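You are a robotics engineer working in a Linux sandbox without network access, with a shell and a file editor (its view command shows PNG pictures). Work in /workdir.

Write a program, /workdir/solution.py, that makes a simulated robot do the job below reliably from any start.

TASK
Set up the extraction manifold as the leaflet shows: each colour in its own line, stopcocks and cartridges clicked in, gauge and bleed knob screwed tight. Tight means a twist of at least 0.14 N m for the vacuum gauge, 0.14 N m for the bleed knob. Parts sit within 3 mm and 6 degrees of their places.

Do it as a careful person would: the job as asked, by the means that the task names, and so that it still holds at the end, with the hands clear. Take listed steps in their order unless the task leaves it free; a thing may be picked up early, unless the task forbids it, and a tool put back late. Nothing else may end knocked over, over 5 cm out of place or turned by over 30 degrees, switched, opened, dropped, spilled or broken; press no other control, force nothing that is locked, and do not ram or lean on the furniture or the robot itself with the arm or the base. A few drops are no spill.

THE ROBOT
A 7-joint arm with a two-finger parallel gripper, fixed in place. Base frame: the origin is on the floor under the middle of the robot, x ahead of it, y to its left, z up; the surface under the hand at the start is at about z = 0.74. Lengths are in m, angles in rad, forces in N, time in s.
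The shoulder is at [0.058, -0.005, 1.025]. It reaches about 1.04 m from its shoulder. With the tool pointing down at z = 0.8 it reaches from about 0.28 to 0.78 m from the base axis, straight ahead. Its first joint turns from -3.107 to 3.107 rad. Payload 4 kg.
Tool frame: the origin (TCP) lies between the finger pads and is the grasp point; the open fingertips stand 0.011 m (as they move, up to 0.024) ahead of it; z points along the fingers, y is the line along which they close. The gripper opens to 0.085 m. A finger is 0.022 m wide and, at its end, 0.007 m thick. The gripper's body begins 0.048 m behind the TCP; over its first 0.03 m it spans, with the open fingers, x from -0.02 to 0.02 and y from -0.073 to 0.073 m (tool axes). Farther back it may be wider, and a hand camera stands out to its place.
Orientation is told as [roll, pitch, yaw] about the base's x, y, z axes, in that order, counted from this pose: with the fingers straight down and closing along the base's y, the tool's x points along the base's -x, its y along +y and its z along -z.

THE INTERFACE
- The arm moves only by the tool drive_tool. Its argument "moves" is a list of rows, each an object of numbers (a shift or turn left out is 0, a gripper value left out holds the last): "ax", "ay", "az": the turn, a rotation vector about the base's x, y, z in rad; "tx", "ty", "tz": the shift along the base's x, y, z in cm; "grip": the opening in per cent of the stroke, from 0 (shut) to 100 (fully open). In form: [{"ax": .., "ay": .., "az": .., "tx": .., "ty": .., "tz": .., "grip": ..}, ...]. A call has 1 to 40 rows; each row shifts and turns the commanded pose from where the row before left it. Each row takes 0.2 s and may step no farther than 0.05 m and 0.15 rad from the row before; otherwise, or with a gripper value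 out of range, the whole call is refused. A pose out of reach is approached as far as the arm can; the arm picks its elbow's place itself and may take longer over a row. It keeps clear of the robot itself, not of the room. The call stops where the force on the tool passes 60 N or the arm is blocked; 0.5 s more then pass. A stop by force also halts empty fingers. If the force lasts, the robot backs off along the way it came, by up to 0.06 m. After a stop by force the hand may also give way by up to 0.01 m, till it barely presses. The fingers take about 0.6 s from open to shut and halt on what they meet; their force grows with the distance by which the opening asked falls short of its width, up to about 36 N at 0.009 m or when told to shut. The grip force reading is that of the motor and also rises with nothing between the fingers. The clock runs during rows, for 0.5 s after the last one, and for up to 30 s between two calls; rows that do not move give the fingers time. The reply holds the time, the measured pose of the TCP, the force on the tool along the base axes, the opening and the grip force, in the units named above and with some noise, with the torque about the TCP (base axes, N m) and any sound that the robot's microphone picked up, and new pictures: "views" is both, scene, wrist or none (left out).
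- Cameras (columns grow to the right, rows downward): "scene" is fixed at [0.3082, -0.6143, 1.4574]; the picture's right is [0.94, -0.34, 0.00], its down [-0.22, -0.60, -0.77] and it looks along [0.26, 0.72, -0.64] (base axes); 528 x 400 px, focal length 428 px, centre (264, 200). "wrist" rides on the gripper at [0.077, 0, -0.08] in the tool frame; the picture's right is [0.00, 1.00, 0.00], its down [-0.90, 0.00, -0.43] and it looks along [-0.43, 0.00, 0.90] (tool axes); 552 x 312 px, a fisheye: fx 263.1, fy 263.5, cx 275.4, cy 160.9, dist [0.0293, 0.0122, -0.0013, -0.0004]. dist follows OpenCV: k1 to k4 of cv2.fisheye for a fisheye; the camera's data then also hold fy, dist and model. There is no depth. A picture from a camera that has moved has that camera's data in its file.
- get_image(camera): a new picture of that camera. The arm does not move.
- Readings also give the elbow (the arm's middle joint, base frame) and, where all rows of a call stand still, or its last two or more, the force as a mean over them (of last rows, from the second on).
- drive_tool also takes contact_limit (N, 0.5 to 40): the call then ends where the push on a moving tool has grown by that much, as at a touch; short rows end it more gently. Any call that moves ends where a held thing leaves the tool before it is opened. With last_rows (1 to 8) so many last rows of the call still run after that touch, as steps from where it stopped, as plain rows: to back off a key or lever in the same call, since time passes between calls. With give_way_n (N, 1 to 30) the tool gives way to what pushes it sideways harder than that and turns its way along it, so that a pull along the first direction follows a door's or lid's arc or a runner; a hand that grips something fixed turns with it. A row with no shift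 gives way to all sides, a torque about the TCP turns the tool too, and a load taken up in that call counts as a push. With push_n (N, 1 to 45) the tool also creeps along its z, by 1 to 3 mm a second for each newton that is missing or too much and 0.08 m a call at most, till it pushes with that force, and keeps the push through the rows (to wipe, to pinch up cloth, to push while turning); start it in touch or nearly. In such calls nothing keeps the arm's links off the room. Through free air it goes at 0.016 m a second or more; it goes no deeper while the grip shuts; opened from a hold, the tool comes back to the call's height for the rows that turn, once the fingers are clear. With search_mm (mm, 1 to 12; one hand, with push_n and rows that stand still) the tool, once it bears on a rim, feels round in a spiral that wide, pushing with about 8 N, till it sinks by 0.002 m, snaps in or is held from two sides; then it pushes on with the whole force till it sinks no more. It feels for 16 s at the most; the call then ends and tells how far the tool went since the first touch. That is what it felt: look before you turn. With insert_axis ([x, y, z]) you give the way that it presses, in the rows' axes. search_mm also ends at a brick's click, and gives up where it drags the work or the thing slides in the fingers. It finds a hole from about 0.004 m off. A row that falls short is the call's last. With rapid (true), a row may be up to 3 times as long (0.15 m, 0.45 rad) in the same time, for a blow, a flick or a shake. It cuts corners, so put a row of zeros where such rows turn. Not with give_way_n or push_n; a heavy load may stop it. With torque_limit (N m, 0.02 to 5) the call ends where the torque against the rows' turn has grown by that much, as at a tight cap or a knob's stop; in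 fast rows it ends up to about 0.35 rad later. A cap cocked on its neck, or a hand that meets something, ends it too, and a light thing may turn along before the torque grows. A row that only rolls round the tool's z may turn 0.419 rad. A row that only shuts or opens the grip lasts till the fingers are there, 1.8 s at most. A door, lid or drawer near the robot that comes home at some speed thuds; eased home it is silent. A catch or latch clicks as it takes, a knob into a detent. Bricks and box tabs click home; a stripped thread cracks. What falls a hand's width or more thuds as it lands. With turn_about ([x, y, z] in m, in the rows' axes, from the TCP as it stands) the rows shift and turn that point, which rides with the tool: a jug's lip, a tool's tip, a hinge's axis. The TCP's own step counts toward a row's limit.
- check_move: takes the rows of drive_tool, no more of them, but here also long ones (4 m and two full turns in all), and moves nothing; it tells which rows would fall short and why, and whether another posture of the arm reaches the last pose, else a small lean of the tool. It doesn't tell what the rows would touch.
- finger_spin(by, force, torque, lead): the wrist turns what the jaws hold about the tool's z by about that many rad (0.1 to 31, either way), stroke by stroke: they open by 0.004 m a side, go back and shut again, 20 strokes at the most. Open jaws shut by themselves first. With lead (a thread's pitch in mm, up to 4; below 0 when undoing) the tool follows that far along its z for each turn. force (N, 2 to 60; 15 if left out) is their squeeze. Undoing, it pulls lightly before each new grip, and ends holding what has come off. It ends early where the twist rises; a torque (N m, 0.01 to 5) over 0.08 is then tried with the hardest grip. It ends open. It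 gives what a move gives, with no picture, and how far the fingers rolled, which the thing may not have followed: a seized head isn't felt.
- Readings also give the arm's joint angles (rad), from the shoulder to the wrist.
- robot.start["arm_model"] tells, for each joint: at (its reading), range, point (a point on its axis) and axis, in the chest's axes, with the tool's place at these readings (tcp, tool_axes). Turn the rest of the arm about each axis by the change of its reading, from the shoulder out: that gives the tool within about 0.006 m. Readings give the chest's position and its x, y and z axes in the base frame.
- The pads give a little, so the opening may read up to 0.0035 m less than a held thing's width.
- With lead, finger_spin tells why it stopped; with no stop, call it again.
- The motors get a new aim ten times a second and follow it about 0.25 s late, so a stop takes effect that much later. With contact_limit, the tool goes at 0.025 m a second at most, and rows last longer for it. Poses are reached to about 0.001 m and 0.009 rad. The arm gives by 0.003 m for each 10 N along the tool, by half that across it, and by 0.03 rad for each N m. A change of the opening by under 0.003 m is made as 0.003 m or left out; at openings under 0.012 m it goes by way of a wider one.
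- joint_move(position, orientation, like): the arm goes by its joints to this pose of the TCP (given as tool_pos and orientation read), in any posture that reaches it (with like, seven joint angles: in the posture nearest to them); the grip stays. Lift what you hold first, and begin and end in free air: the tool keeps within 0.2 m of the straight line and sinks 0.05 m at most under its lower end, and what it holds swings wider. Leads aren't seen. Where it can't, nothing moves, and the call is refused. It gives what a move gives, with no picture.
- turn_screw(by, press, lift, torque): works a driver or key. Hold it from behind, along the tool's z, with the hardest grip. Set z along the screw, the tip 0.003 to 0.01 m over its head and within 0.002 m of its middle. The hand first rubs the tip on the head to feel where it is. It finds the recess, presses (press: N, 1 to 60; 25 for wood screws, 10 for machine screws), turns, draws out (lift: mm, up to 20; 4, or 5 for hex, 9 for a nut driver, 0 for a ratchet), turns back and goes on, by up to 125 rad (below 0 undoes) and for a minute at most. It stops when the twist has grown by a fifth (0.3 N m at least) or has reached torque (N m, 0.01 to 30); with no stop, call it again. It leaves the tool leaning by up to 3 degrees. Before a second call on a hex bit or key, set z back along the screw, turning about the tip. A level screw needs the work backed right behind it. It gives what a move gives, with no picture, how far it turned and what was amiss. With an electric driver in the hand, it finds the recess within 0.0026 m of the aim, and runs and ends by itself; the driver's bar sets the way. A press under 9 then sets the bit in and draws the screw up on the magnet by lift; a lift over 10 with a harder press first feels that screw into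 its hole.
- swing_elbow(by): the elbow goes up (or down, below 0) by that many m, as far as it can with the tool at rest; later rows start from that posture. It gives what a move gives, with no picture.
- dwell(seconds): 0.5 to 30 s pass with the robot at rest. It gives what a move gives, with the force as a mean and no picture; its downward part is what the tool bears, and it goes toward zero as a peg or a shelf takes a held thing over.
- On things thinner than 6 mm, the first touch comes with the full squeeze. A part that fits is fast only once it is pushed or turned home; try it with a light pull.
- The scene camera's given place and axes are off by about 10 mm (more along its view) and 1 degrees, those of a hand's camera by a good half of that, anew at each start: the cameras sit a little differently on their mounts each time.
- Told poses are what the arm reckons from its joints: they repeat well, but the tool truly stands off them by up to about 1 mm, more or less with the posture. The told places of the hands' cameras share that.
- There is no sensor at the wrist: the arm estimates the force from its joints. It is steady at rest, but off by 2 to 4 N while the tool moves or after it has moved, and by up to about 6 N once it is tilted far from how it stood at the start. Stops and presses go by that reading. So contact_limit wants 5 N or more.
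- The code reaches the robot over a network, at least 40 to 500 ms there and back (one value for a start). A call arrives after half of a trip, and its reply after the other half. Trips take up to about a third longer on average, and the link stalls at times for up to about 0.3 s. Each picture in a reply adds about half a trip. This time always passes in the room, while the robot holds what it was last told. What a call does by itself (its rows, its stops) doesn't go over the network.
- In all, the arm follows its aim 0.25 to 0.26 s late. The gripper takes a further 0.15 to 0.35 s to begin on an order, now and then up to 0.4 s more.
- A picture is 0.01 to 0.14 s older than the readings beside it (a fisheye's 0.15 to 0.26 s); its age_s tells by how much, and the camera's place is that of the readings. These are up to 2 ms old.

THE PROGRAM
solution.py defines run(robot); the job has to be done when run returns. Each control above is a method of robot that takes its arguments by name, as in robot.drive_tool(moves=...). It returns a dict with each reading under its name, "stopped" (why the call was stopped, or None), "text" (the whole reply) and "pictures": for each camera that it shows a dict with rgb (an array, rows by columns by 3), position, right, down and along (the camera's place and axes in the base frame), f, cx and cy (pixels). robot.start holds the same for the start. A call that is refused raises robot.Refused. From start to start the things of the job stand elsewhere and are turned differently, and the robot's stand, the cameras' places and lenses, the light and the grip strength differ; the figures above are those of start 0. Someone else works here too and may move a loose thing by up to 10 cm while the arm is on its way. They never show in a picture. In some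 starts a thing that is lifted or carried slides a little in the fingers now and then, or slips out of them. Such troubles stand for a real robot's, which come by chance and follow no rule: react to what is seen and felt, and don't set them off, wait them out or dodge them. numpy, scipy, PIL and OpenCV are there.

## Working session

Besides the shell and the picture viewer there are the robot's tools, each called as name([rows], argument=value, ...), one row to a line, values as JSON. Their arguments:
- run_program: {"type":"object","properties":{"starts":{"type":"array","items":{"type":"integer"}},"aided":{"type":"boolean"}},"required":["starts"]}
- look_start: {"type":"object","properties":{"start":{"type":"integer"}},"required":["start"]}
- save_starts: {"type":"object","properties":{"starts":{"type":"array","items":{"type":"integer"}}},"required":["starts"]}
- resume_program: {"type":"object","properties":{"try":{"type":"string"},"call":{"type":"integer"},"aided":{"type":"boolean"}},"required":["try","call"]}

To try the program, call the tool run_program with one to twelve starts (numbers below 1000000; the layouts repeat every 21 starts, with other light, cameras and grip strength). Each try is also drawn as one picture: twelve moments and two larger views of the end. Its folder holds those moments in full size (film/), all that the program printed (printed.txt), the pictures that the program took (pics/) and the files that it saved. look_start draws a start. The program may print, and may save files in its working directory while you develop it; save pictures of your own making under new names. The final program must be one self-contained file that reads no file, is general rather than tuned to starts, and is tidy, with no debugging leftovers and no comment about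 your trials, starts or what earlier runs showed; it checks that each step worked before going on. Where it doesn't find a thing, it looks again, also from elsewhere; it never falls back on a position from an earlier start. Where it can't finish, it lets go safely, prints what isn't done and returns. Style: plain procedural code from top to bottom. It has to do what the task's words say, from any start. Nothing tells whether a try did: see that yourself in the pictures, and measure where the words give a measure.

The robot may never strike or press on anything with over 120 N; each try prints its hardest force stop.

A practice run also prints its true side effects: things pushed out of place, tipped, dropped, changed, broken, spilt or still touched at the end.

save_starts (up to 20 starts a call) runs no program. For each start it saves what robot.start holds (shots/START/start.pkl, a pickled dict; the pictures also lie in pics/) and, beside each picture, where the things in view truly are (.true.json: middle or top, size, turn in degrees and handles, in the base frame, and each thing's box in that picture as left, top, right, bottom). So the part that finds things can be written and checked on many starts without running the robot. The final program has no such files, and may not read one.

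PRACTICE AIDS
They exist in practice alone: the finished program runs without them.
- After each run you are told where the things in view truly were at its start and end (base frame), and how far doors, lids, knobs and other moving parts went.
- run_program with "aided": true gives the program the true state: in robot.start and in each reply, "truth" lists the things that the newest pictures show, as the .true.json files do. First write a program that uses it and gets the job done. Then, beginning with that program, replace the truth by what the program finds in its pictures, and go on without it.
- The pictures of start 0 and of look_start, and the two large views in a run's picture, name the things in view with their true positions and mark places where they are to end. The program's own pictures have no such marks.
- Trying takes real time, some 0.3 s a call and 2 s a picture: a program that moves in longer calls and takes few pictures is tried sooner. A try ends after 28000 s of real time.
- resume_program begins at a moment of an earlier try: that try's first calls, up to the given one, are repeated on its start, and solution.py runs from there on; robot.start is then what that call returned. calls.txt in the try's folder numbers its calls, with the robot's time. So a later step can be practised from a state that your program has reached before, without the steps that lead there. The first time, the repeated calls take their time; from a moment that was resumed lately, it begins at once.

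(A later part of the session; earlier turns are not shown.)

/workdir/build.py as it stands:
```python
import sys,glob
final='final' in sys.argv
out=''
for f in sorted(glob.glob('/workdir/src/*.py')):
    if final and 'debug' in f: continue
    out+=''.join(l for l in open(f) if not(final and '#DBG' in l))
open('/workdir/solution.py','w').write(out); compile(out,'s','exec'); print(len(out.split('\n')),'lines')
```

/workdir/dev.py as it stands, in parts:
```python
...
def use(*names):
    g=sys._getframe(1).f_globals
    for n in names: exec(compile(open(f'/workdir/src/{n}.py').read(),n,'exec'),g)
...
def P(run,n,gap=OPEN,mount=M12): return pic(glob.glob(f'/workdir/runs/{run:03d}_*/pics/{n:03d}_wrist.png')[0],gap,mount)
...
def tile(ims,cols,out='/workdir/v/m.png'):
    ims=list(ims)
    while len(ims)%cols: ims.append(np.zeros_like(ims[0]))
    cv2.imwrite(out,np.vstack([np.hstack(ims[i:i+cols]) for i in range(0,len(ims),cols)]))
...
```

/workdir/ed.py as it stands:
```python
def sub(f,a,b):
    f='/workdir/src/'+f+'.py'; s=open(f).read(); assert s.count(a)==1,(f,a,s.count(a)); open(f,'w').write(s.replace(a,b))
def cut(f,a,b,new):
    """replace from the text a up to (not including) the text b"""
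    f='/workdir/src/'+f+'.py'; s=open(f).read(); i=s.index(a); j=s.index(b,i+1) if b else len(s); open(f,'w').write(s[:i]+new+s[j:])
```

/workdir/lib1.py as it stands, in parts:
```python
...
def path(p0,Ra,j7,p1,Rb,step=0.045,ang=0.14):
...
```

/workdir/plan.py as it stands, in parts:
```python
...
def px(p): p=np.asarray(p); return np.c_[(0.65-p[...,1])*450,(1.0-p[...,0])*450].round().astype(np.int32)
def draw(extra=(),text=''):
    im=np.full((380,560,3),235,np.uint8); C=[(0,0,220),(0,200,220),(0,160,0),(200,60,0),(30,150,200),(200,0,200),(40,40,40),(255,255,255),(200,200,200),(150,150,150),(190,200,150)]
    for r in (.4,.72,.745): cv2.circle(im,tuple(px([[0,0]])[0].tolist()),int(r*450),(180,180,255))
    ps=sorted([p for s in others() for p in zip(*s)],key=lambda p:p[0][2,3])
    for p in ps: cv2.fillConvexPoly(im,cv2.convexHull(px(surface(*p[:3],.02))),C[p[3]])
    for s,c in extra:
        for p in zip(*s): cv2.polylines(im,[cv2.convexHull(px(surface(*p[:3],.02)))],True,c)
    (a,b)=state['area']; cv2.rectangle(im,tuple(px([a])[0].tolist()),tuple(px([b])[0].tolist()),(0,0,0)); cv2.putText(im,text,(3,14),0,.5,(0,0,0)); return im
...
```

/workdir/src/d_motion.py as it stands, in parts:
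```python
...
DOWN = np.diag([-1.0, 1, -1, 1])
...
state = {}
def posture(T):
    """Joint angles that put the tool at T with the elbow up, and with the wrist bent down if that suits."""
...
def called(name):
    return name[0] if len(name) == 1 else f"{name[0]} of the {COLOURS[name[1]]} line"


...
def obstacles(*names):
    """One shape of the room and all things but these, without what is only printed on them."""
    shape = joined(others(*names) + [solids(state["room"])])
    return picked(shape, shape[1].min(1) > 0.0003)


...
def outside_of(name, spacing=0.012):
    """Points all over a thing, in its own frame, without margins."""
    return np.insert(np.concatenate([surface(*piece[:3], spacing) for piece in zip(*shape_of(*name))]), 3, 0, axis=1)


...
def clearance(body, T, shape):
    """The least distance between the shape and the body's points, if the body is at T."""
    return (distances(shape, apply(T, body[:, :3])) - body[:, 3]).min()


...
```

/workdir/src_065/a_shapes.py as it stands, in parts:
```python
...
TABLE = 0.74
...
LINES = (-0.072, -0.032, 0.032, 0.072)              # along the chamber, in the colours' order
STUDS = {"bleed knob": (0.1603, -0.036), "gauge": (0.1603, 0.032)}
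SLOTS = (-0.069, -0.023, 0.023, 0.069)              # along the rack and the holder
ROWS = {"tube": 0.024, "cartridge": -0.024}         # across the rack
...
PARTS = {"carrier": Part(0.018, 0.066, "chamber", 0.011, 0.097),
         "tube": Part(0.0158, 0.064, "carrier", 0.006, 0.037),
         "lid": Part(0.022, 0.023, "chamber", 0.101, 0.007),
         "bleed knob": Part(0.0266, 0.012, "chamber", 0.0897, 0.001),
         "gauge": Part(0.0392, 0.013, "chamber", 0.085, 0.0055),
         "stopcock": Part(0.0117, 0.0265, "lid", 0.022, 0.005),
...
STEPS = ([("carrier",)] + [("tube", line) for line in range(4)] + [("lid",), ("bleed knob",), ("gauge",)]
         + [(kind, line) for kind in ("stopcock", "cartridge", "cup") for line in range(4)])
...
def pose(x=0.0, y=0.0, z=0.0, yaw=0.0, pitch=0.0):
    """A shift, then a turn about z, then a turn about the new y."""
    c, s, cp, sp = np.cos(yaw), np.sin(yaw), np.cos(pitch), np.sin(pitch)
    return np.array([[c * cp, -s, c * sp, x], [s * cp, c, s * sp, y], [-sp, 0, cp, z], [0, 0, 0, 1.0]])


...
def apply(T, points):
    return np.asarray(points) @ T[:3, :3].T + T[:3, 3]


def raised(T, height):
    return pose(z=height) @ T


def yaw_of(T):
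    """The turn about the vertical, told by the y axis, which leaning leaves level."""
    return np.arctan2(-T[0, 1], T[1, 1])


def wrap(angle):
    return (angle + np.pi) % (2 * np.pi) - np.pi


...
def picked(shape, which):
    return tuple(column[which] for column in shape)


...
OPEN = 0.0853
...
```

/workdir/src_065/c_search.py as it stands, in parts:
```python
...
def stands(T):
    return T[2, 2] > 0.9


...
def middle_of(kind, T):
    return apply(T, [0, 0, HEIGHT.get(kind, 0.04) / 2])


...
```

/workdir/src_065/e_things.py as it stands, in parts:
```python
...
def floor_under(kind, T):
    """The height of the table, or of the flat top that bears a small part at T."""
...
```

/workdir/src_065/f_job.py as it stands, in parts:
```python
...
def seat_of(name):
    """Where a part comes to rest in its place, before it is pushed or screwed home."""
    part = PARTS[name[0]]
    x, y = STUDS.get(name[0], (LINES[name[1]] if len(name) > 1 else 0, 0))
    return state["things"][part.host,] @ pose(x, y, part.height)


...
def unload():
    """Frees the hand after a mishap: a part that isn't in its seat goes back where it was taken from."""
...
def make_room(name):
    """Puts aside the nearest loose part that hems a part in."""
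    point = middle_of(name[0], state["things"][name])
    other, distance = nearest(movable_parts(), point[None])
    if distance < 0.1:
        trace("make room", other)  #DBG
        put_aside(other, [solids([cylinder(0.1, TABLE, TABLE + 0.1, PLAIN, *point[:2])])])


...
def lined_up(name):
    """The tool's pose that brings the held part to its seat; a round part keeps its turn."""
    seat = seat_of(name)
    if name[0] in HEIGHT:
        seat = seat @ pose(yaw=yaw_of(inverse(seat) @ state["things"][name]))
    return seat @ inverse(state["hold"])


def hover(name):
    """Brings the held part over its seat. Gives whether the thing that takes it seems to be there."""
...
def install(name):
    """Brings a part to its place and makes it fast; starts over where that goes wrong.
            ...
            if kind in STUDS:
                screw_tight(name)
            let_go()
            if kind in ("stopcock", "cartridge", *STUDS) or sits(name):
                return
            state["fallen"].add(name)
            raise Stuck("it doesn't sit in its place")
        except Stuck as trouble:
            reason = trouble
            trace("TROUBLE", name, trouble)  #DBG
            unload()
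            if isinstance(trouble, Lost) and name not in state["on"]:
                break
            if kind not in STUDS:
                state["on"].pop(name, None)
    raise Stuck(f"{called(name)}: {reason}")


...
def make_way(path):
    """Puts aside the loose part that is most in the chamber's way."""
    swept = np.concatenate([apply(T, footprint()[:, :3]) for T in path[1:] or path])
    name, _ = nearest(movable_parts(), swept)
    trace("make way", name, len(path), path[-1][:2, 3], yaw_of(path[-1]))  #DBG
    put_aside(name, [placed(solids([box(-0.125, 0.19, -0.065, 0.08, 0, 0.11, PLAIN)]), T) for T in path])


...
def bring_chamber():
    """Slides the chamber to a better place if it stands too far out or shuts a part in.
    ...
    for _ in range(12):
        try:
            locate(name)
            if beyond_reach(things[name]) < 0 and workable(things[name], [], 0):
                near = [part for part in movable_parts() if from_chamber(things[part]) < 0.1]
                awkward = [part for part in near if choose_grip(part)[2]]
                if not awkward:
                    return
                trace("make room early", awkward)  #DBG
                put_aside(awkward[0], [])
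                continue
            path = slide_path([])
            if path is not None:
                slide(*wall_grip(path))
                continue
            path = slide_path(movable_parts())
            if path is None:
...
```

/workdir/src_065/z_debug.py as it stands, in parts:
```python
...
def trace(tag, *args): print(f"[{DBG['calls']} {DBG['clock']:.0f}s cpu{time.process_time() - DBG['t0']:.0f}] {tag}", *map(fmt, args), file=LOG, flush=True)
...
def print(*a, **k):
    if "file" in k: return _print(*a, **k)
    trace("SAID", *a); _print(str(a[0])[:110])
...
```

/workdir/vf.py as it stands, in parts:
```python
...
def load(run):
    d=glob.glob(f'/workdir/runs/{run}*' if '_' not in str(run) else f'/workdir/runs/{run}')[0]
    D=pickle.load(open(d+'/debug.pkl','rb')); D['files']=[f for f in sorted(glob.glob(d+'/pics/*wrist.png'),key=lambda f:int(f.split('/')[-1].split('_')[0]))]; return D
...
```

```bash
cd /workdir && cat > e1.py <<'EOF'
from ed import *
sub("f_job", '''            reason = trouble
            trace("TROUBLE", name, trouble)  #DBG
            unload()
            if isinstance''', '''            reason = trouble
            print(f"Trouble with the {called(name)}: {trouble}.")
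            trace("TROUBLE", name, trouble)  #DBG
            unload()
            if isinstance''')
sub("f_job", '''            reason = trouble
            trace("TROUBLE", name, trouble)  #DBG
            unload()
    if beyond''', '''            reason = trouble
            print(f"Trouble while placing the chamber: {trouble}.")
            trace("TROUBLE", name, trouble)  #DBG
            unload()
    if beyond''')
EOF
python3 e1.py; python3 build.py; for i in 55 56 57 58 59 60 61 62 63 64 65 66 67 68 69; do echo "== t$i: $(head -3 t$i.py | tr '\n' ' ' | cut -c1-200)"; done
```

```text
2014 lines
== t55: from dev import * R=[] for s in range(2000,2126): 
== t56: from vf import * D=load(sys.argv[1]) tile([cv2.imread(D['files'][int(i)]) for i in sys.argv[2:]],3) 
== t57: from plan import * import plan D=pickle.load(open('runs/049_start2021/debug.pkl','rb')) 
== t58: # offline survey of the small parts: t58.py KINDS RUN... from dev import * use('c_search','d_motion','e_things') 
== t59: from t58 import * run=sys.argv[1] D,n,ps,truth=survey_of(run); kind='cup' 
== t60: # shares of recorded fits under a patch, per kind: t60.py RUN... from vf import * if os.environ.get('PATCH'): exec(open(os.environ['PATCH']).read()) 
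== t61: from t58 import * import t58 SRC=open('/workdir/src/c_search.py').read() 
== t62: from dev import * use('c_search','d_motion','e_things','f_job') def trace(*a): pass 
== t63: from dev import * use('c_search','d_motion') cup=placed(shape_of('cup'),pose(0.415,-0.15,TABLE)); H=hand(0.045)[:,:3] 
== t64: # t64.py KIND N : how many fallen parts have no grip from dev import * use('c_search','d_motion','e_things','f_job') 
== t65: from t64 import * n=0; res=collections.Counter() for d,name,T,hit in cases(kind,N): 
== t66: import sys,re,glob; sys.path.insert(0,'/tmp') from lib import * np.set_printoptions(precision=2,suppress=True,linewidth=200) 
== t67: from dev import * use('c_search','d_motion','e_things','f_job') def trace(*a): pass 
== t68: import re,glob,numpy as np for f in sorted(glob.glob('runs/0[3-6]*/log.txt')):     L=open(f).read().split('\n') 
== t69: from dev import * use('c_search','d_motion','e_things','f_job') def trace(*a): pass 
```

```bash
cd /workdir && cat src/z_debug.py; cat t64.py; ls shots | wc -l; ls shots | tr '\n' ' '
```

```text
# ---- development only
import sys, pickle, time, traceback, base64
np.set_printoptions(precision=2, suppress=True, linewidth=200)
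DBG = dict(calls=0, pics=0, clock=0, truth=[], fits=[], snaps={}, t0=time.process_time())
LOG = open("log.txt", "w")
def fmt(a): return f"{a:.3f}" if isinstance(a, (float, np.floating)) else str(a)
def short(name): return name[0] + (str(name[1]) if len(name) > 1 else "")
def trace(tag, *args): print(f"[{DBG['calls']} {DBG['clock']:.0f}s cpu{time.process_time() - DBG['t0']:.0f}] {tag}", *map(fmt, args), file=LOG, flush=True)
_note = note
def note(reply):
    DBG["clock"] = reply["clock"]; DBG["truth"] = reply.get("truth") or DBG["truth"]; DBG["reply"] = reply
    if "heard" in reply["text"]: trace("   HEARD", [l for l in reply["text"].split("\n") if "heard" in l])
    if reply["stopped"] and "as much as was asked" not in reply["stopped"] and "torque asked" not in reply["stopped"]: trace("   STOP", reply["stopped"][:150], reply["ft_force"])
    return _note(reply)
def call(control, **arguments):
    reply = getattr(state["robot"], control)(**arguments)
    DBG["calls"] += 1
    return note(reply)
def trace_picture(p):
    DBG["pics"] += 1; p["id"] = DBG["pics"]; p["gap"] = state["gap"]; p["tool"] = state["tool"]; p["truth"] = DBG["reply"].get("truth", [])
def trace_route(routes):
    m = max(r[0] for r in routes)
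    if m < 0: trace("   ROUTE margin", m)
TN = {"chamber": "vacuum chamber", "carrier": "carrier", "lid": "lid", "tube": "collection", "cartridge": "cartridge", "stopcock": "stopcock", "cup": "cup"}
def truth_error(name, T, truth):
    mid = apply(T, {"chamber": [.0315, .01, .054], "stopcock": [0, -.0035, .0175], "carrier": [0, 0, .043], "lid": [0, 0, .0205]}.get(name[0], [0, 0, HEIGHT.get(name[0], 0) / 2]))
    c = [t for t in truth if TN.get(name[0], "?") in t["name"]]
    if not c: return ""
    t = min(c, key=lambda t: np.linalg.norm(mid - t["centre"]))
    if np.linalg.norm(mid - t["centre"]) > .025: return "T:none"
    s = "T:" + ",".join("%.1f" % v for v in (mid - t["centre"]) * 1000)
    if name[0] in ("chamber", "carrier", "lid", "stopcock"):
        s += " %.1fdeg" % np.degrees(wrap((yaw_of(T) if stands(T) else heading_of(T) + np.pi / 2) - np.radians(t["yaw"])))
    return s + (" tilt%d" % t["tilt"] if t["tilt"] else "")
def trace_fit(tag, name, T, share, pictures, ref=None):
    ref = state["things"].get(name) if ref is None else ref
    if T is None: return trace("  " + tag, short(name), "none")
    d = "" if ref is None else "d " + ",".join("%.1f" % v for v in (T[:3, 3] - ref[:3, 3]) * 1000) + " r " + ",".join("%.1f" % v for v in np.degrees(unscrew(T @ inverse(ref))[3:]))
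    ps = best_views(pictures, middle_of(name[0], T), 3) or pictures
    if tag == "seek": d += " at %.3f %.3f %.3f %d%s" % (*T[:3, 3], np.degrees(heading_of(T)), "" if stands(T) else " lying")
    trace("  " + tag, "#%d" % len(DBG["fits"]), short(name), "%.2f" % share, d, truth_error(name, T, ps[0]["truth"]) if ps else "")
    DBG["fits"].append(dict(tag=tag, name=name, T=T, share=share, ref=ref, things=dict(state["things"]), truth=ps[0]["truth"] if ps else [], pics=[(p["id"], p["gap"], p["pose"], p["tool"]) for p in ps]))
def trace_grasp(name, way): trace("  grasp", short(name), "gap %.4f" % state["gap"], "force", DBG["reply"]["grip_force"], "off", (state["tool"][:3, 3] - way.tool[:3, 3]) * 1000)
def trace_seat(name, left, reply): trace("  seat", short(name), "left %.1f" % (left * 1000), "F", reply["ft_force"], "touch" if reply["stopped"] else "free")
def trace_reply(tag, r): trace("  " + tag, r["tool_pos"], r["ft_force"], r["finger_gap"], r.get("fingers rolled", ""), (r["stopped"] or "")[:60])
def trace_step(steps):
    trace("STEP", short(steps[0]))
    DBG["snaps"][DBG["calls"]] = pickle.dumps((list(steps), {k: v for k, v in state.items() if k != "robot"}))
_run = run
_print = print
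def print(*a, **k):
    if "file" in k: return _print(*a, **k)
    trace("SAID", *a); _print(str(a[0])[:110])
def run(robot):
    try: _run(robot)
    except Exception: trace("CRASH", traceback.format_exc()); print(traceback.format_exc()[-300:])
    finally:
        pickle.dump(dict(fits=DBG["fits"], snaps=DBG["snaps"]), open("debug.pkl", "wb")); trace("END pics", DBG["pics"])
# t64.py KIND N : how many fallen parts have no grip
from dev import *
use('c_search','d_motion','e_things','f_job')
def trace(*a): pass
kind,N=sys.argv[1],int(sys.argv[2]); rng=np.random.default_rng(int(sys.argv[3]) if len(sys.argv)>3 else 0); out=[]; t0=time.time()
def cases(kind,N):
  for d in sorted(glob.glob('runs/050_*')):
    D=pickle.load(open(d+'/debug.pkl','rb'))
    snaps=[pickle.loads(s) for s in D['snaps'].values()]; snaps=[x for x in snaps if x[0][0][0]==kind]
    for i in range(N):
        steps,s=pickle.loads(pickle.dumps(snaps[rng.integers(len(snaps))])); state.update(s); name=steps[0]; state['on'].pop(name,None)
        shape=obstacles(name); standing=picked(shape,shape[0][:,2,3]>TABLE); body=outside_of(name,0.004)
        a,b=state['things'][name][:2,3],seat_of(name)[:2,3]
        rests=[r for r,_ in rests_of(kind,False,TABLE) if lies(r)]
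        for _ in range(200):
            p=a+(b-a)*rng.random()**2+rng.normal(0,0.015,2); T=pose(*p,yaw=rng.uniform(0,6.28))@rests[rng.integers(len(rests))]
            if clearance(body,T,standing)>0.002: break
        way=rng.uniform(0,6.28); hit=False
        for k in range(int(rng.exponential(0.07)/0.002)):
            T2=pose(0.002*np.cos(way),0.002*np.sin(way))@T
            if clearance(body,T2,standing)<0.001+0.004*rng.random(): hit=True; break
            T=T2
        if T[0,3]<state['area'][0][0]-0.01: continue
        state['things'][name]=T
        yield d,name,T,hit
if __name__=='__main__':
  for d,name,T,hit in cases(kind,N):
    c=choose_grip(name)
    near,dist=nearest([n for n in state['things'] if n!=name and n[0] not in('carrier','lid') and n not in state['on']],middle_of(kind,T)[None])
    out.append((hit,c is None,near[0],c and c[2]))
    if c is None: print(d[-4:],name,middle_of(kind,T)[:2].round(3),int(np.degrees(heading_of(T))),near,'%.3f'%dist,'in chamber frame',apply(inverse(state['things']['chamber',]),middle_of(kind,T))[:2].round(3))
  print(kind,len(out),'hit',sum(o[0] for o in out),'no grip',collections.Counter(o[2] for o in out if o[1]),'aside',sum(bool(o[3]) for o in out),time.time()-t0)
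140
0 1 10 11 12 13 14 15 16 17 18 19 2 2000 2001 2002 2003 2004 2005 2006 2007 2008 2009 2010 2011 2012 2013 2014 2016 2017 2018 2019 2020 2021 2022 2023 2024 2025 2026 2027 2028 2029 2030 2031 2032 2033 2034 2035 2037 2038 2039 2040 2041 2042 2043 2044 2045 2046 2047 2048 2049 2050 2051 2052 2053 2054 2055 2056 2058 2059 2060 2061 2062 2063 2064 2065 2066 2067 2068 2069 2070 2071 2072 2073 2074 2075 2076 2077 2079 2080 2081 2082 2083 2084 2085 2086 2087 2088 2089 2090 2091 2092 2093 2094 2095 2096 2097 2098 2100 2101 2102 2103 2104 2105 2106 2107 2108 2109 2110 2111 2112 2113 2114 2115 2116 2117 2118 2119 2121 2122 2123 2124 2125 3 4 5 6 7 8 9 
```

```bash
cd /workdir && cat dev.py plan.py; cat > lay.py <<'EOF'
from dev import *
use('c_search','d_motion','e_things','f_job')
L={}
for d in sorted(glob.glob('runs/0[3-6]*_start*')):
    if not os.path.exists(d+'/debug.pkl'): continue
    try: D=pickle.load(open(d+'/debug.pkl','rb'))
    except Exception: continue
    if not D['snaps']: continue
    steps,s=pickle.loads(D['snaps'][min(D['snaps'])])
    if steps[0]!=('chamber',): continue
    L[int(d.split('start')[1])%21]=(d,s)
pickle.dump(L,open('layouts.pkl','wb'))
for k in sorted(L):
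    d,s=L[k]; t=s['things']; f=s['area'][0][0]-0.025; e=s['end']
    def p(n): T=t[n,]; return '%.2f %5.2f %4d'%(T[0,3],T[1,3],np.degrees(yaw_of(T)))
    print('%2d'%k,d[5:8],'front %.2f end %.2f'%(f,e),'| ch',p('chamber'),'| lid',p('lid'),'| car',p('carrier'),'| rack',p('rack'),'| hold',p('holder'),'| leaf',p('leaflet'),'| app',p('apparatus'))
EOF
python3 lay.py
```

```text
import glob,json,sys,time,pickle
def use(*names):
    g=sys._getframe(1).f_globals
    for n in names: exec(compile(open(f'/workdir/src/{n}.py').read(),n,'exec'),g)
use('a_shapes','b_vision')
np.set_printoptions(precision=4,suppress=True,linewidth=170)
NOM=np.eye(4); NOM[:3,3]=CAMERA; NOM[:3,:3]=np.array([[0,1,0],[-0.902,0,-0.432],[-0.432,0,0.902]]).T
import os
@functools.lru_cache(None)
def gain_in(d):
    f=d+'/001_wrist.png'
    fs=sorted(glob.glob(d+'/*wrist.png'),key=lambda f:int(f.split('/')[-1].split('_')[0]))
    return whitening(cv2.imread(fs[min(1,len(fs)-1)])[...,::-1].astype(np.float32)/255,None)
def gain_of(f): return gain_in(os.path.dirname(f))
def pic(f,gap=OPEN,mount=None):
    raw=json.load(open(f.replace('.png','.json'))); raw['rgb']=cv2.imread(f)[:,:,::-1].copy()
    p=develop(raw,np.eye(4),gap,gain_of(f)); p['tool']=p['told']@inverse(NOM); p['fingers']=placed(fingers(gap),p['tool']); p['rgb']=raw['rgb']
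    if mount is not None: p['pose']=p['told']@screw(mount)
    return p
M12=np.load('/workdir/mount12.npy')
def P(run,n,gap=OPEN,mount=M12): return pic(glob.glob(f'/workdir/runs/{run:03d}_*/pics/{n:03d}_wrist.png')[0],gap,mount)
def overlay(p,shapes,size=400,margin=12,blockers=[],text=''):
    ms=[measure(p,s,1.5,blockers) for s in shapes]; pts=np.concatenate([m[0] for m in ms]); good=np.concatenate([m[3]&(abs(m[1])<.9) for m in ms])
    uv=project(p,pts) if len(pts) else np.array([[0,0],[552,312.]])
    c=(uv.min(0)+uv.max(0))/2; h=np.ptp(uv,axis=0).max()/2+margin; k=size/(2*h)
    A=np.array([[k,0,size/2-k*c[0]],[0,k,size/2-k*c[1]]]); im=cv2.warpAffine(p['rgb'][:,:,::-1].copy(),A,(size,size),flags=cv2.INTER_CUBIC)
    for u,g in zip(uv@A[:,:2].T+A[:,2],good): cv2.circle(im,tuple(u.round().astype(int).tolist()),1,(255,255,0) if g else (255,0,255),-1)
    cv2.putText(im,text,(3,12),0,0.42,(0,0,0),3); cv2.putText(im,text,(3,12),0,0.42,(0,255,255),1)
    return im
def tile(ims,cols,out='/workdir/v/m.png'):
    ims=list(ims)
    while len(ims)%cols: ims.append(np.zeros_like(ims[0]))
    cv2.imwrite(out,np.vstack([np.hstack(ims[i:i+cols]) for i in range(0,len(ims),cols)]))
def lying(x,y,z,hub,roll,mid): return pose(x,y,z,hub,np.pi/2)@pose(z=-mid,yaw=roll)
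from dev import *
use('c_search','d_motion','e_things','f_job')
def trace(*a):
    if a[0]!='   trouble' or a[2]>.9: print(*[round(x,2) if isinstance(x,float) else x for x in a])
def snapshot(run,k=0):
    D=pickle.load(open(f'/workdir/runs/{run}/debug.pkl','rb')); c=sorted(D['snaps'])[k] if k<100 else k
    steps,s=pickle.loads(D['snaps'][c]); state.clear(); state.update(fallen=set(),missed=collections.Counter(),litter=np.zeros((0,2))); state.update(s); return steps
def px(p): p=np.asarray(p); return np.c_[(0.65-p[...,1])*450,(1.0-p[...,0])*450].round().astype(np.int32)
def draw(extra=(),text=''):
    im=np.full((380,560,3),235,np.uint8); C=[(0,0,220),(0,200,220),(0,160,0),(200,60,0),(30,150,200),(200,0,200),(40,40,40),(255,255,255),(200,200,200),(150,150,150),(190,200,150)]
    for r in (.4,.72,.745): cv2.circle(im,tuple(px([[0,0]])[0].tolist()),int(r*450),(180,180,255))
    ps=sorted([p for s in others() for p in zip(*s)],key=lambda p:p[0][2,3])
    for p in ps: cv2.fillConvexPoly(im,cv2.convexHull(px(surface(*p[:3],.02))),C[p[3]])
    for s,c in extra:
        for p in zip(*s): cv2.polylines(im,[cv2.convexHull(px(surface(*p[:3],.02)))],True,c)
    (a,b)=state['area']; cv2.rectangle(im,tuple(px([a])[0].tolist()),tuple(px([b])[0].tolist()),(0,0,0)); cv2.putText(im,text,(3,14),0,.5,(0,0,0)); return im
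if __name__=='__main__':
    ims=[]
    def take(name):
        way=choose_grip(name)[0]; state.update(hold=inverse(way.tool)@state["things"][name],origin=state["things"][name],gap=way.width,held=name)
    def put_down(T): state["things"][state["held"]]=T; state["held"]=None
    for r in sys.argv[1:]:
        snapshot(r); t0=time.time(); p=slide_path([])
        while p is None: print('none',time.time()-t0); make_way(); print(time.time()-t0); p=slide_path([])
        h,w=wall_grip(p); print(r,time.time()-t0,beyond_reach(p[0]),len(p),len(w),h[:3,3],h[:3,2])
        ims.append(draw([(placed(picked(shape_of('chamber'),[0,1,2,3,15]),T),(0,160,0)) for T in p[3::4]]+[(placed(shape_of('chamber'),p[-1]),(0,0,255))],r))
    tile(ims,2)
 0 065 front 0.25 end 0.61 | ch 0.68  0.25   -5 | lid 0.40  0.22 -104 | car 0.41  0.44   34 | rack 0.58  0.45  -91 | hold 0.59 -0.11  -89 | leaf 0.70 -0.11    1 | app 0.60 -0.38    0
 1 064 front 0.24 end 0.58 | ch 0.64  0.10   93 | lid 0.41  0.14   16 | car 0.42  0.34   97 | rack 0.64  0.43  -78 | hold 0.59 -0.16  -89 | leaf 0.72 -0.10   -2 | app 0.60 -0.43    0
 2 065 front 0.30 end 0.52 | ch 0.63  0.14  -90 | lid 0.44  0.13 -177 | car 0.45  0.37 -164 | rack 0.66  0.39 -101 | hold 0.64 -0.21  -90 | leaf 0.77 -0.16    0 | app 0.65 -0.48    0
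 3 065 front 0.29 end 0.59 | ch 0.66  0.11   80 | lid 0.44  0.20    8 | car 0.45  0.39 -142 | rack 0.65  0.44 -117 | hold 0.64 -0.16  -89 | leaf 0.76 -0.12    0 | app 0.65 -0.43    0
 4 065 front 0.30 end 0.57 | ch 0.64  0.18  -81 | lid 0.44  0.12  156 | car 0.42  0.27 -178 | rack 0.54  0.44  -87 | hold 0.64 -0.16  -89 | leaf 0.77 -0.09    0 | app 0.65 -0.43    0
 5 065 front 0.25 end 0.53 | ch 0.62  0.05   84 | lid 0.35  0.10 -103 | car 0.43  0.34  134 | rack 0.67  0.37  -77 | hold 0.61 -0.21  -81 | leaf 0.72 -0.21    2 | app 0.60 -0.48    0
 6 065 front 0.25 end 0.57 | ch 0.69  0.20   -9 | lid 0.50  0.21  -88 | car 0.39  0.43   15 | rack 0.64  0.44 -113 | hold 0.59 -0.16  -90 | leaf 0.72 -0.12   -1 | app 0.60 -0.43    0
 7 065 front 0.24 end 0.65 | ch 0.60  0.15   82 | lid 0.45  0.21  -90 | car 0.40  0.44    6 | rack 0.60  0.47 -116 | hold 0.59 -0.11  -90 | leaf 0.72 -0.10    1 | app 0.60 -0.38    0
 8 065 front 0.30 end 0.53 | ch 0.64  0.12  -90 | lid 0.42  0.16   44 | car 0.48  0.40  142 | rack 0.68  0.37  -94 | hold 0.64 -0.21  -90 | leaf 0.76 -0.15    0 | app 0.65 -0.48    0
 9 064 front 0.25 end 0.52 | ch 0.59  0.14  -85 | lid 0.36  0.16   82 | car 0.46  0.40  119 | rack 0.67  0.38  -74 | hold 0.59 -0.21  -89 | leaf 0.70 -0.16    1 | app 0.60 -0.48    0
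10 065 front 0.25 end 0.59 | ch 0.57  0.17  -91 | lid 0.45  0.22  -90 | car 0.46  0.47   60 | rack 0.65  0.43  -88 | hold 0.59 -0.15  -84 | leaf 0.72 -0.15    0 | app 0.60 -0.43    0
11 065 front 0.25 end 0.53 | ch 0.58  0.11  -89 | lid 0.37  0.10 -105 | car 0.42  0.36   75 | rack 0.59  0.35  -64 | hold 0.57 -0.22  -87 | leaf 0.72 -0.20    1 | app 0.60 -0.48    0
12 065 front 0.24 end 0.53 | ch 0.56  0.12  -87 | lid 0.39  0.14 -105 | car 0.39  0.32 -174 | rack 0.62  0.36  -84 | hold 0.60 -0.19  -93 | leaf 0.73 -0.15    0 | app 0.60 -0.48    0
13 064 front 0.25 end 0.60 | ch 0.58  0.16  -89 | lid 0.45  0.21  -93 | car 0.43  0.44  145 | rack 0.63  0.42 -108 | hold 0.65 -0.16  -86 | leaf 0.73 -0.14   -1 | app 0.60 -0.43    0
14 064 front 0.24 end 0.47 | ch 0.62  0.03  -91 | lid 0.43 -0.01  -89 | car 0.38  0.24   15 | rack 0.60  0.26  -96 | hold 0.59 -0.26  -90 | leaf 0.73 -0.19    0 | app 0.60 -0.53    0
15 064 front 0.24 end 0.53 | ch 0.58  0.11  -89 | lid 0.42  0.09  -96 | car 0.49  0.37   89 | rack 0.65  0.36  -69 | hold 0.58 -0.21  -89 | leaf 0.71 -0.15    0 | app 0.60 -0.48    0
16 064 front 0.25 end 0.49 | ch 0.58  0.09  -92 | lid 0.39  0.03  174 | car 0.39  0.32  156 | rack 0.63  0.35  -61 | hold 0.59 -0.26  -89 | leaf 0.71 -0.13    0 | app 0.60 -0.53    0
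17 064 front 0.25 end 0.30 | ch 0.58 -0.09  -89 | lid 0.38 -0.22  154 | car 0.55  0.18  107 | rack 0.73  0.16 -115 | hold 0.59 -0.41  -89 | leaf 0.72 -0.40   -1 | app 0.60 -0.68    0
18 064 front 0.25 end 0.33 | ch 0.75  0.18  -84 | lid 0.48 -0.01  -99 | car 0.40  0.20 -168 | rack 0.61  0.20  -89 | hold 0.59 -0.41  -89 | leaf 0.70 -0.33    0 | app 0.60 -0.67    0
19 065 front 0.25 end 0.47 | ch 0.61  0.07  -90 | lid 0.38  0.06  175 | car 0.78  0.29  100 | rack 0.55  0.33  -70 | hold 0.61 -0.28  -97 | leaf 0.72 -0.20    1 | app 0.60 -0.53    0
20 064 front 0.25 end 0.59 | ch 0.69  0.18    0 | lid 0.39  0.17 -156 | car 0.39  0.38 -125 | rack 0.57  0.44  -77 | hold 0.59 -0.16  -90 | leaf 0.71 -0.12    0 | app 0.60 -0.43    0
```

```bash
cd /workdir && cat > lay2.py <<'EOF'
from plan import *
L=pickle.load(open('layouts.pkl','rb')); ims=[]
for k in sorted(L):
    state.clear(); state.update(L[k][1])
    im=draw(text=str(k))
    for n,T in state['things'].items():
        if n[0] in('stopcock','cup','gauge','bleed knob'):
            cv2.putText(im,n[0][0],tuple((px([T[:2,3]])[0]+[6,0]).tolist()),0,.5,(0,0,0))
    ims.append(cv2.resize(im[40:370,:],None,fx=.72,fy=.72,interpolation=cv2.INTER_AREA))
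tile(ims,4)
EOF
python3 lay2.py
```

```text
(no output)
```

View /workdir/v/m.png

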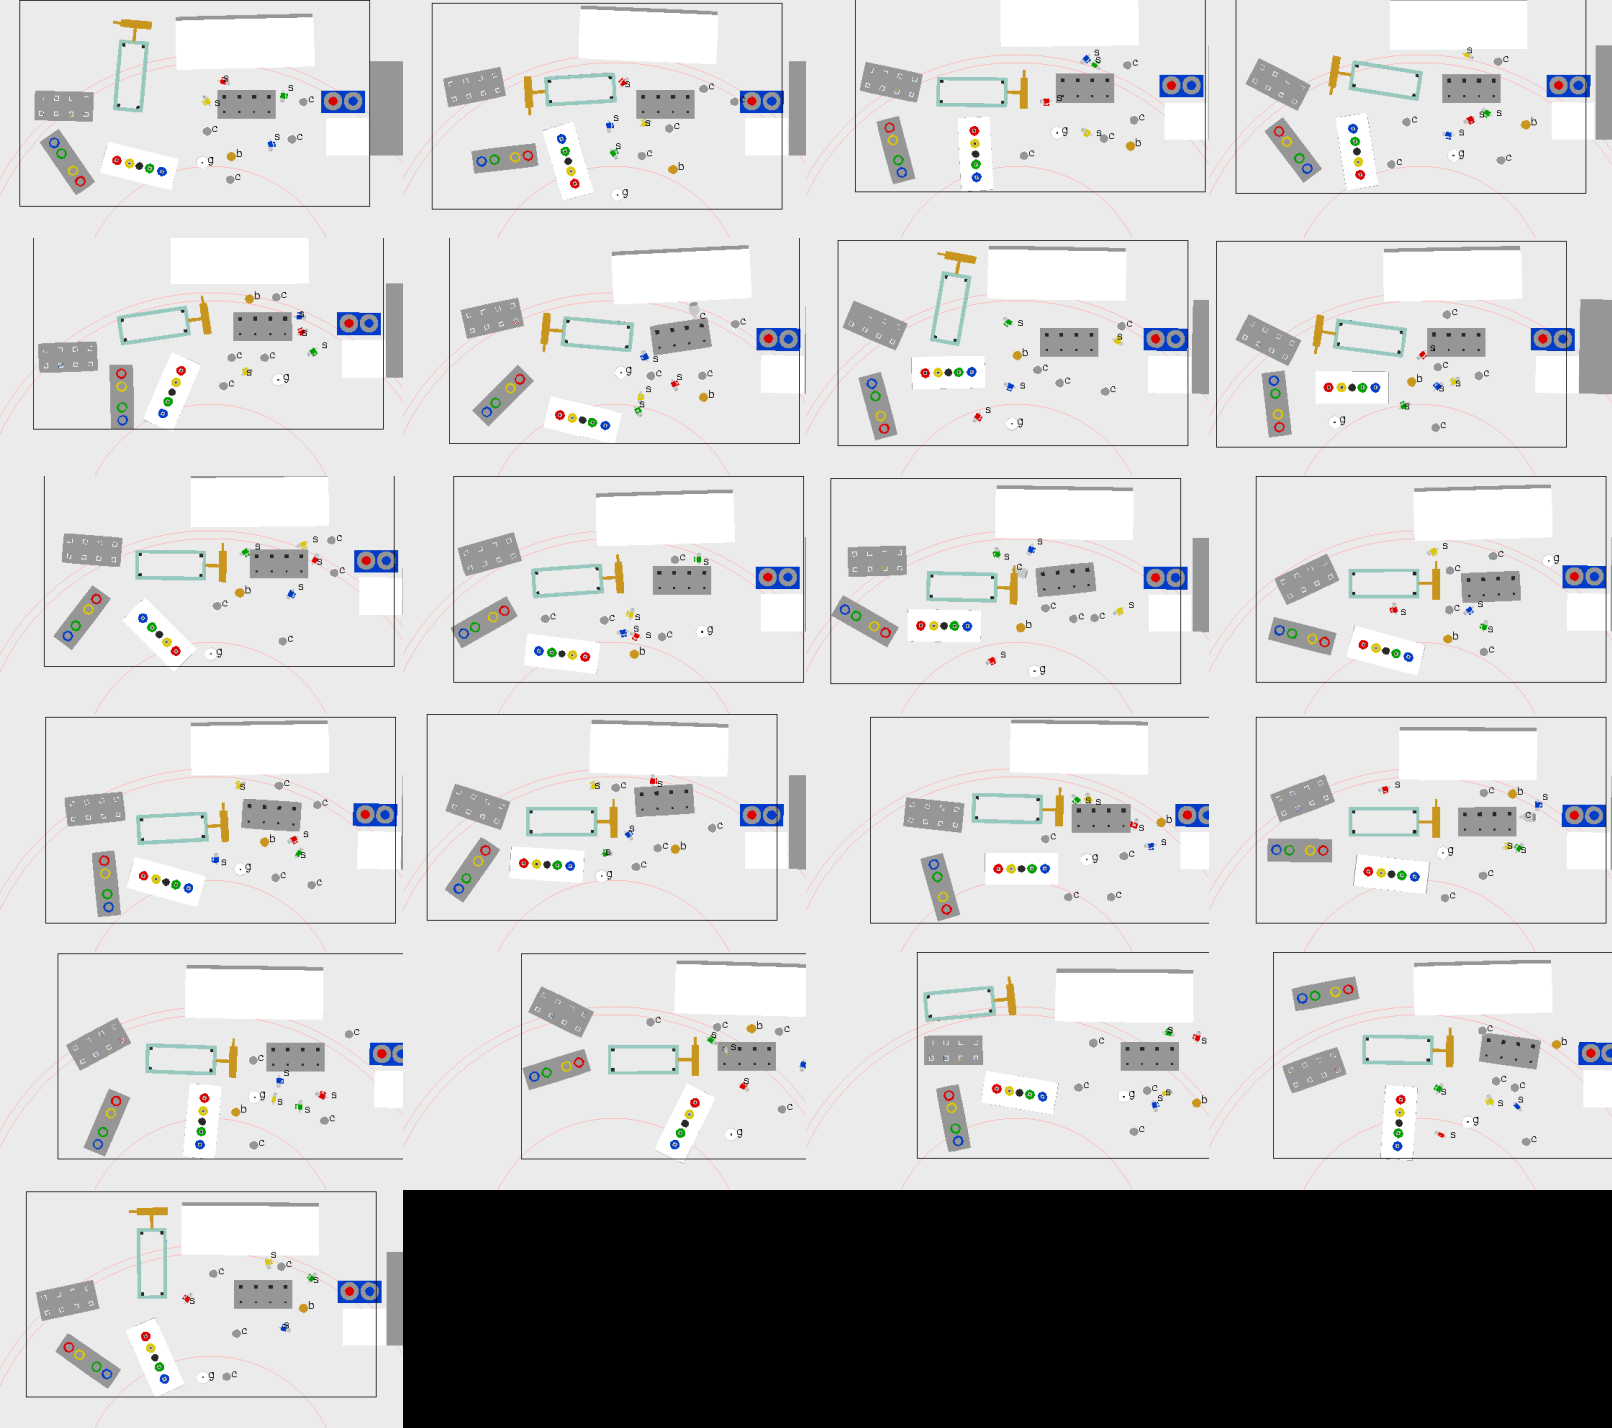

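```bash
cd /workdir && cat > dry.py <<'EOF'
# dry.py FROM TO : the planner on recombined layouts, with a robot that does what it is told
from dev import *
use('c_search','d_motion','e_things','f_job')
import copy
np.set_printoptions(precision=3,suppress=True,linewidth=170)
L=pickle.load(open('/workdir/layouts.pkl','rb')); LOGS=[]
VERB=os.environ.get('V')
def trace(*a):
    if a[0] in('TROUBLE','make room','make way','make room early','slide','   WAY OUT'): LOGS.append(' '.join(map(str,a[:3])))
    if VERB and a[0] not in ('   trouble','   LOW'): _print(*a)
_print=print
def print(*a):
    LOGS.append('SAID '+str(a[0]))
def trace_step(*a): pass
trace_route=trace_reply=trace_fit=trace_seat=trace_picture=trace_step
DBG={'reply':None}
def trace_grasp(name,way): state['gap']=way.width
def put(T):
    state['tool']=T; state['joints']=posture(T)
    if state['held']: state['things'][state['held']]=T@state['hold']
def move(*goals,gap=None,**o):
    if goals: put(goals[-1])
    if gap is not None: state['gap']=min(gap,OPEN)
    return {'stopped':None}
def travel(g): put(g)
carry=travel
def jaws(g): state['gap']=min(max(g,0.008),OPEN)
def photograph(): return None
def locate(n): pass
def recheck(*a): return np.ones(200,bool)
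def regard_hold(p): return True
def sits(n): return True
_put_down=put_down
def put_down(T):
    n=state['held']; _put_down(T); state['things'][n]=T
def set_in(name):
    hover(name); move(lined_up(name)); state['on'][name]=(PARTS[name[0]].host,)
    if name[0]=='cartridge': state['held']=None; state['things'][name]=seat_of(name)
def handle_turn(name): return wrap(yaw_of(inverse(seat_of(name))@state['things'][name]))
def clicks(): return True
def screw_tight(name):
    state['held']=None; state['things'][name]=raised(seat_of(name),0.0805-PARTS[name[0]].height)
def survey(): pass
SMALL=('stopcock','cup','gauge','bleed knob')
def corner(s): return np.array([s['area'][0][0]-0.025,s['end']])
def layout(seed):
    rng=np.random.default_rng(seed)
    while True:
        a,b=(copy.deepcopy(L[k][1]) for k in rng.integers(21,size=2))
        s=b; t={n:T for n,T in b['things'].items() if n[0] in('leaflet','apparatus','holder')}; on={}
        state.clear(); state.update(s); state.update(things=t,on=on,fallen=set(),missed=collections.Counter(),held=None)
        d=corner(b)-corner(a); f,e=corner(b)
        def free(n,T,m,kind=None):
            body=outside_of(kind or n,0.008); P=apply(T,body[:,:3]); sh=obstacles(); sh=picked(sh,sh[0][:,2,3]>TABLE)
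            return P[:,0].min()>f+.012 and P[:,1].max()<e-.012 and clearance(body,T,sh)>m
        ok=True
        for n in (('chamber',),('rack',),('lid',),('carrier',)):
            for k in range(60):
                src=a if rng.random()<.6 else L[rng.integers(21)][1]
                T0=pose(*(corner(b)-corner(src)))@src['things'][n]
                yaw=rng.uniform(0,6.28) if n[0] in('lid','carrier') and rng.random()<.6 else rng.normal(0,.12)+np.pi*(n[0]=='chamber' and rng.random()<.1)
                T=pose(*rng.normal(0,.02,2))@T0@pose(yaw=yaw)
                if free(n,T,.02) and .36<np.hypot(*T[:2,3])<.85: break
            else: ok=False; break
            t[n]=T
        if not ok: continue
        for kind,row in ROWS.items():
            for line,slot in enumerate(rng.permutation(4)): t[kind,line]=t['rack',]@pose(SLOTS[slot],row,.004); on[kind,line]=('rack',)
        for n in [n for n in STEPS if n[0] in SMALL]:
            for k in range(200):
                src=L[rng.integers(21)][1]; m=(n[0],int(rng.integers(4)))[:len(n)]; T0=src['things'][m]; mid=middle_of(n[0],T0)
                if floor_under(n[0],T0)>TABLE or mid[2]>TABLE+.027 or stands(T0) and T0[2,3]>TABLE+.003: continue
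                p=mid[:2]+corner(b)-corner(src)+rng.normal(0,.02,2)
                T=pose(*p,yaw=rng.uniform(0,6.28))@pose(*-mid[:2])@T0
                if free(n,T,.003) and .34<np.hypot(*p)<.86: break
            else: ok=False; break
            t[n]=T
        if ok: break
    put(pose(.45,.1,1.1)@DOWN); state['gap']=OPEN
def job():
    steps=list(STEPS)
    try:
        bring_chamber()
        while steps: install(steps[0]); steps.pop(0)
    except Stuck as e: return str(e)
if __name__=='__main__':
    for seed in range(int(sys.argv[1]),int(sys.argv[2])):
        layout(seed); LOGS.clear(); t0=time.process_time()
        try: r=job()
        except Exception as e:
            import traceback; r='CRASH '+traceback.format_exc()[-300:]
        _print(seed,'FAIL '+r if r else 'ok','%.0fs'%(time.process_time()-t0),dict(collections.Counter(' '.join(l.split()[:2]) if not l.startswith('slide') else 'slide' for l in LOGS if not l.startswith('SAID'))),flush=True)
EOF
export OMP_NUM_THREADS=1 OPENBLAS_NUM_THREADS=1; timeout 500 python3 dry.py 0 10
```

```text
0 ok 16s {'make room': 1}
1 ok 30s {'slide': 1, 'make room': 2}
2 ok 26s {'slide': 1, 'make room': 1}
3 ok 43s {'slide': 1, 'make room': 2}
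4 ok 15s {'WAY OUT': 2}
5 ok 13s {'slide': 1}
6 ok 16s {'make room': 1}
7 ok 25s {'make room': 3, 'WAY OUT': 1}
8 ok 23s {'make room': 2, 'WAY OUT': 1}
9 ok 22s {'make room': 2}
```

```bash
cd /workdir && export OMP_NUM_THREADS=1 OPENBLAS_NUM_THREADS=1; (nohup nice python3 dry.py 10 130 > dry_a.txt 2>&1 &); (nohup nice python3 dry.py 130 250 > dry_b.txt 2>&1 &); python3 build.py
```

```text
2014 lines
```

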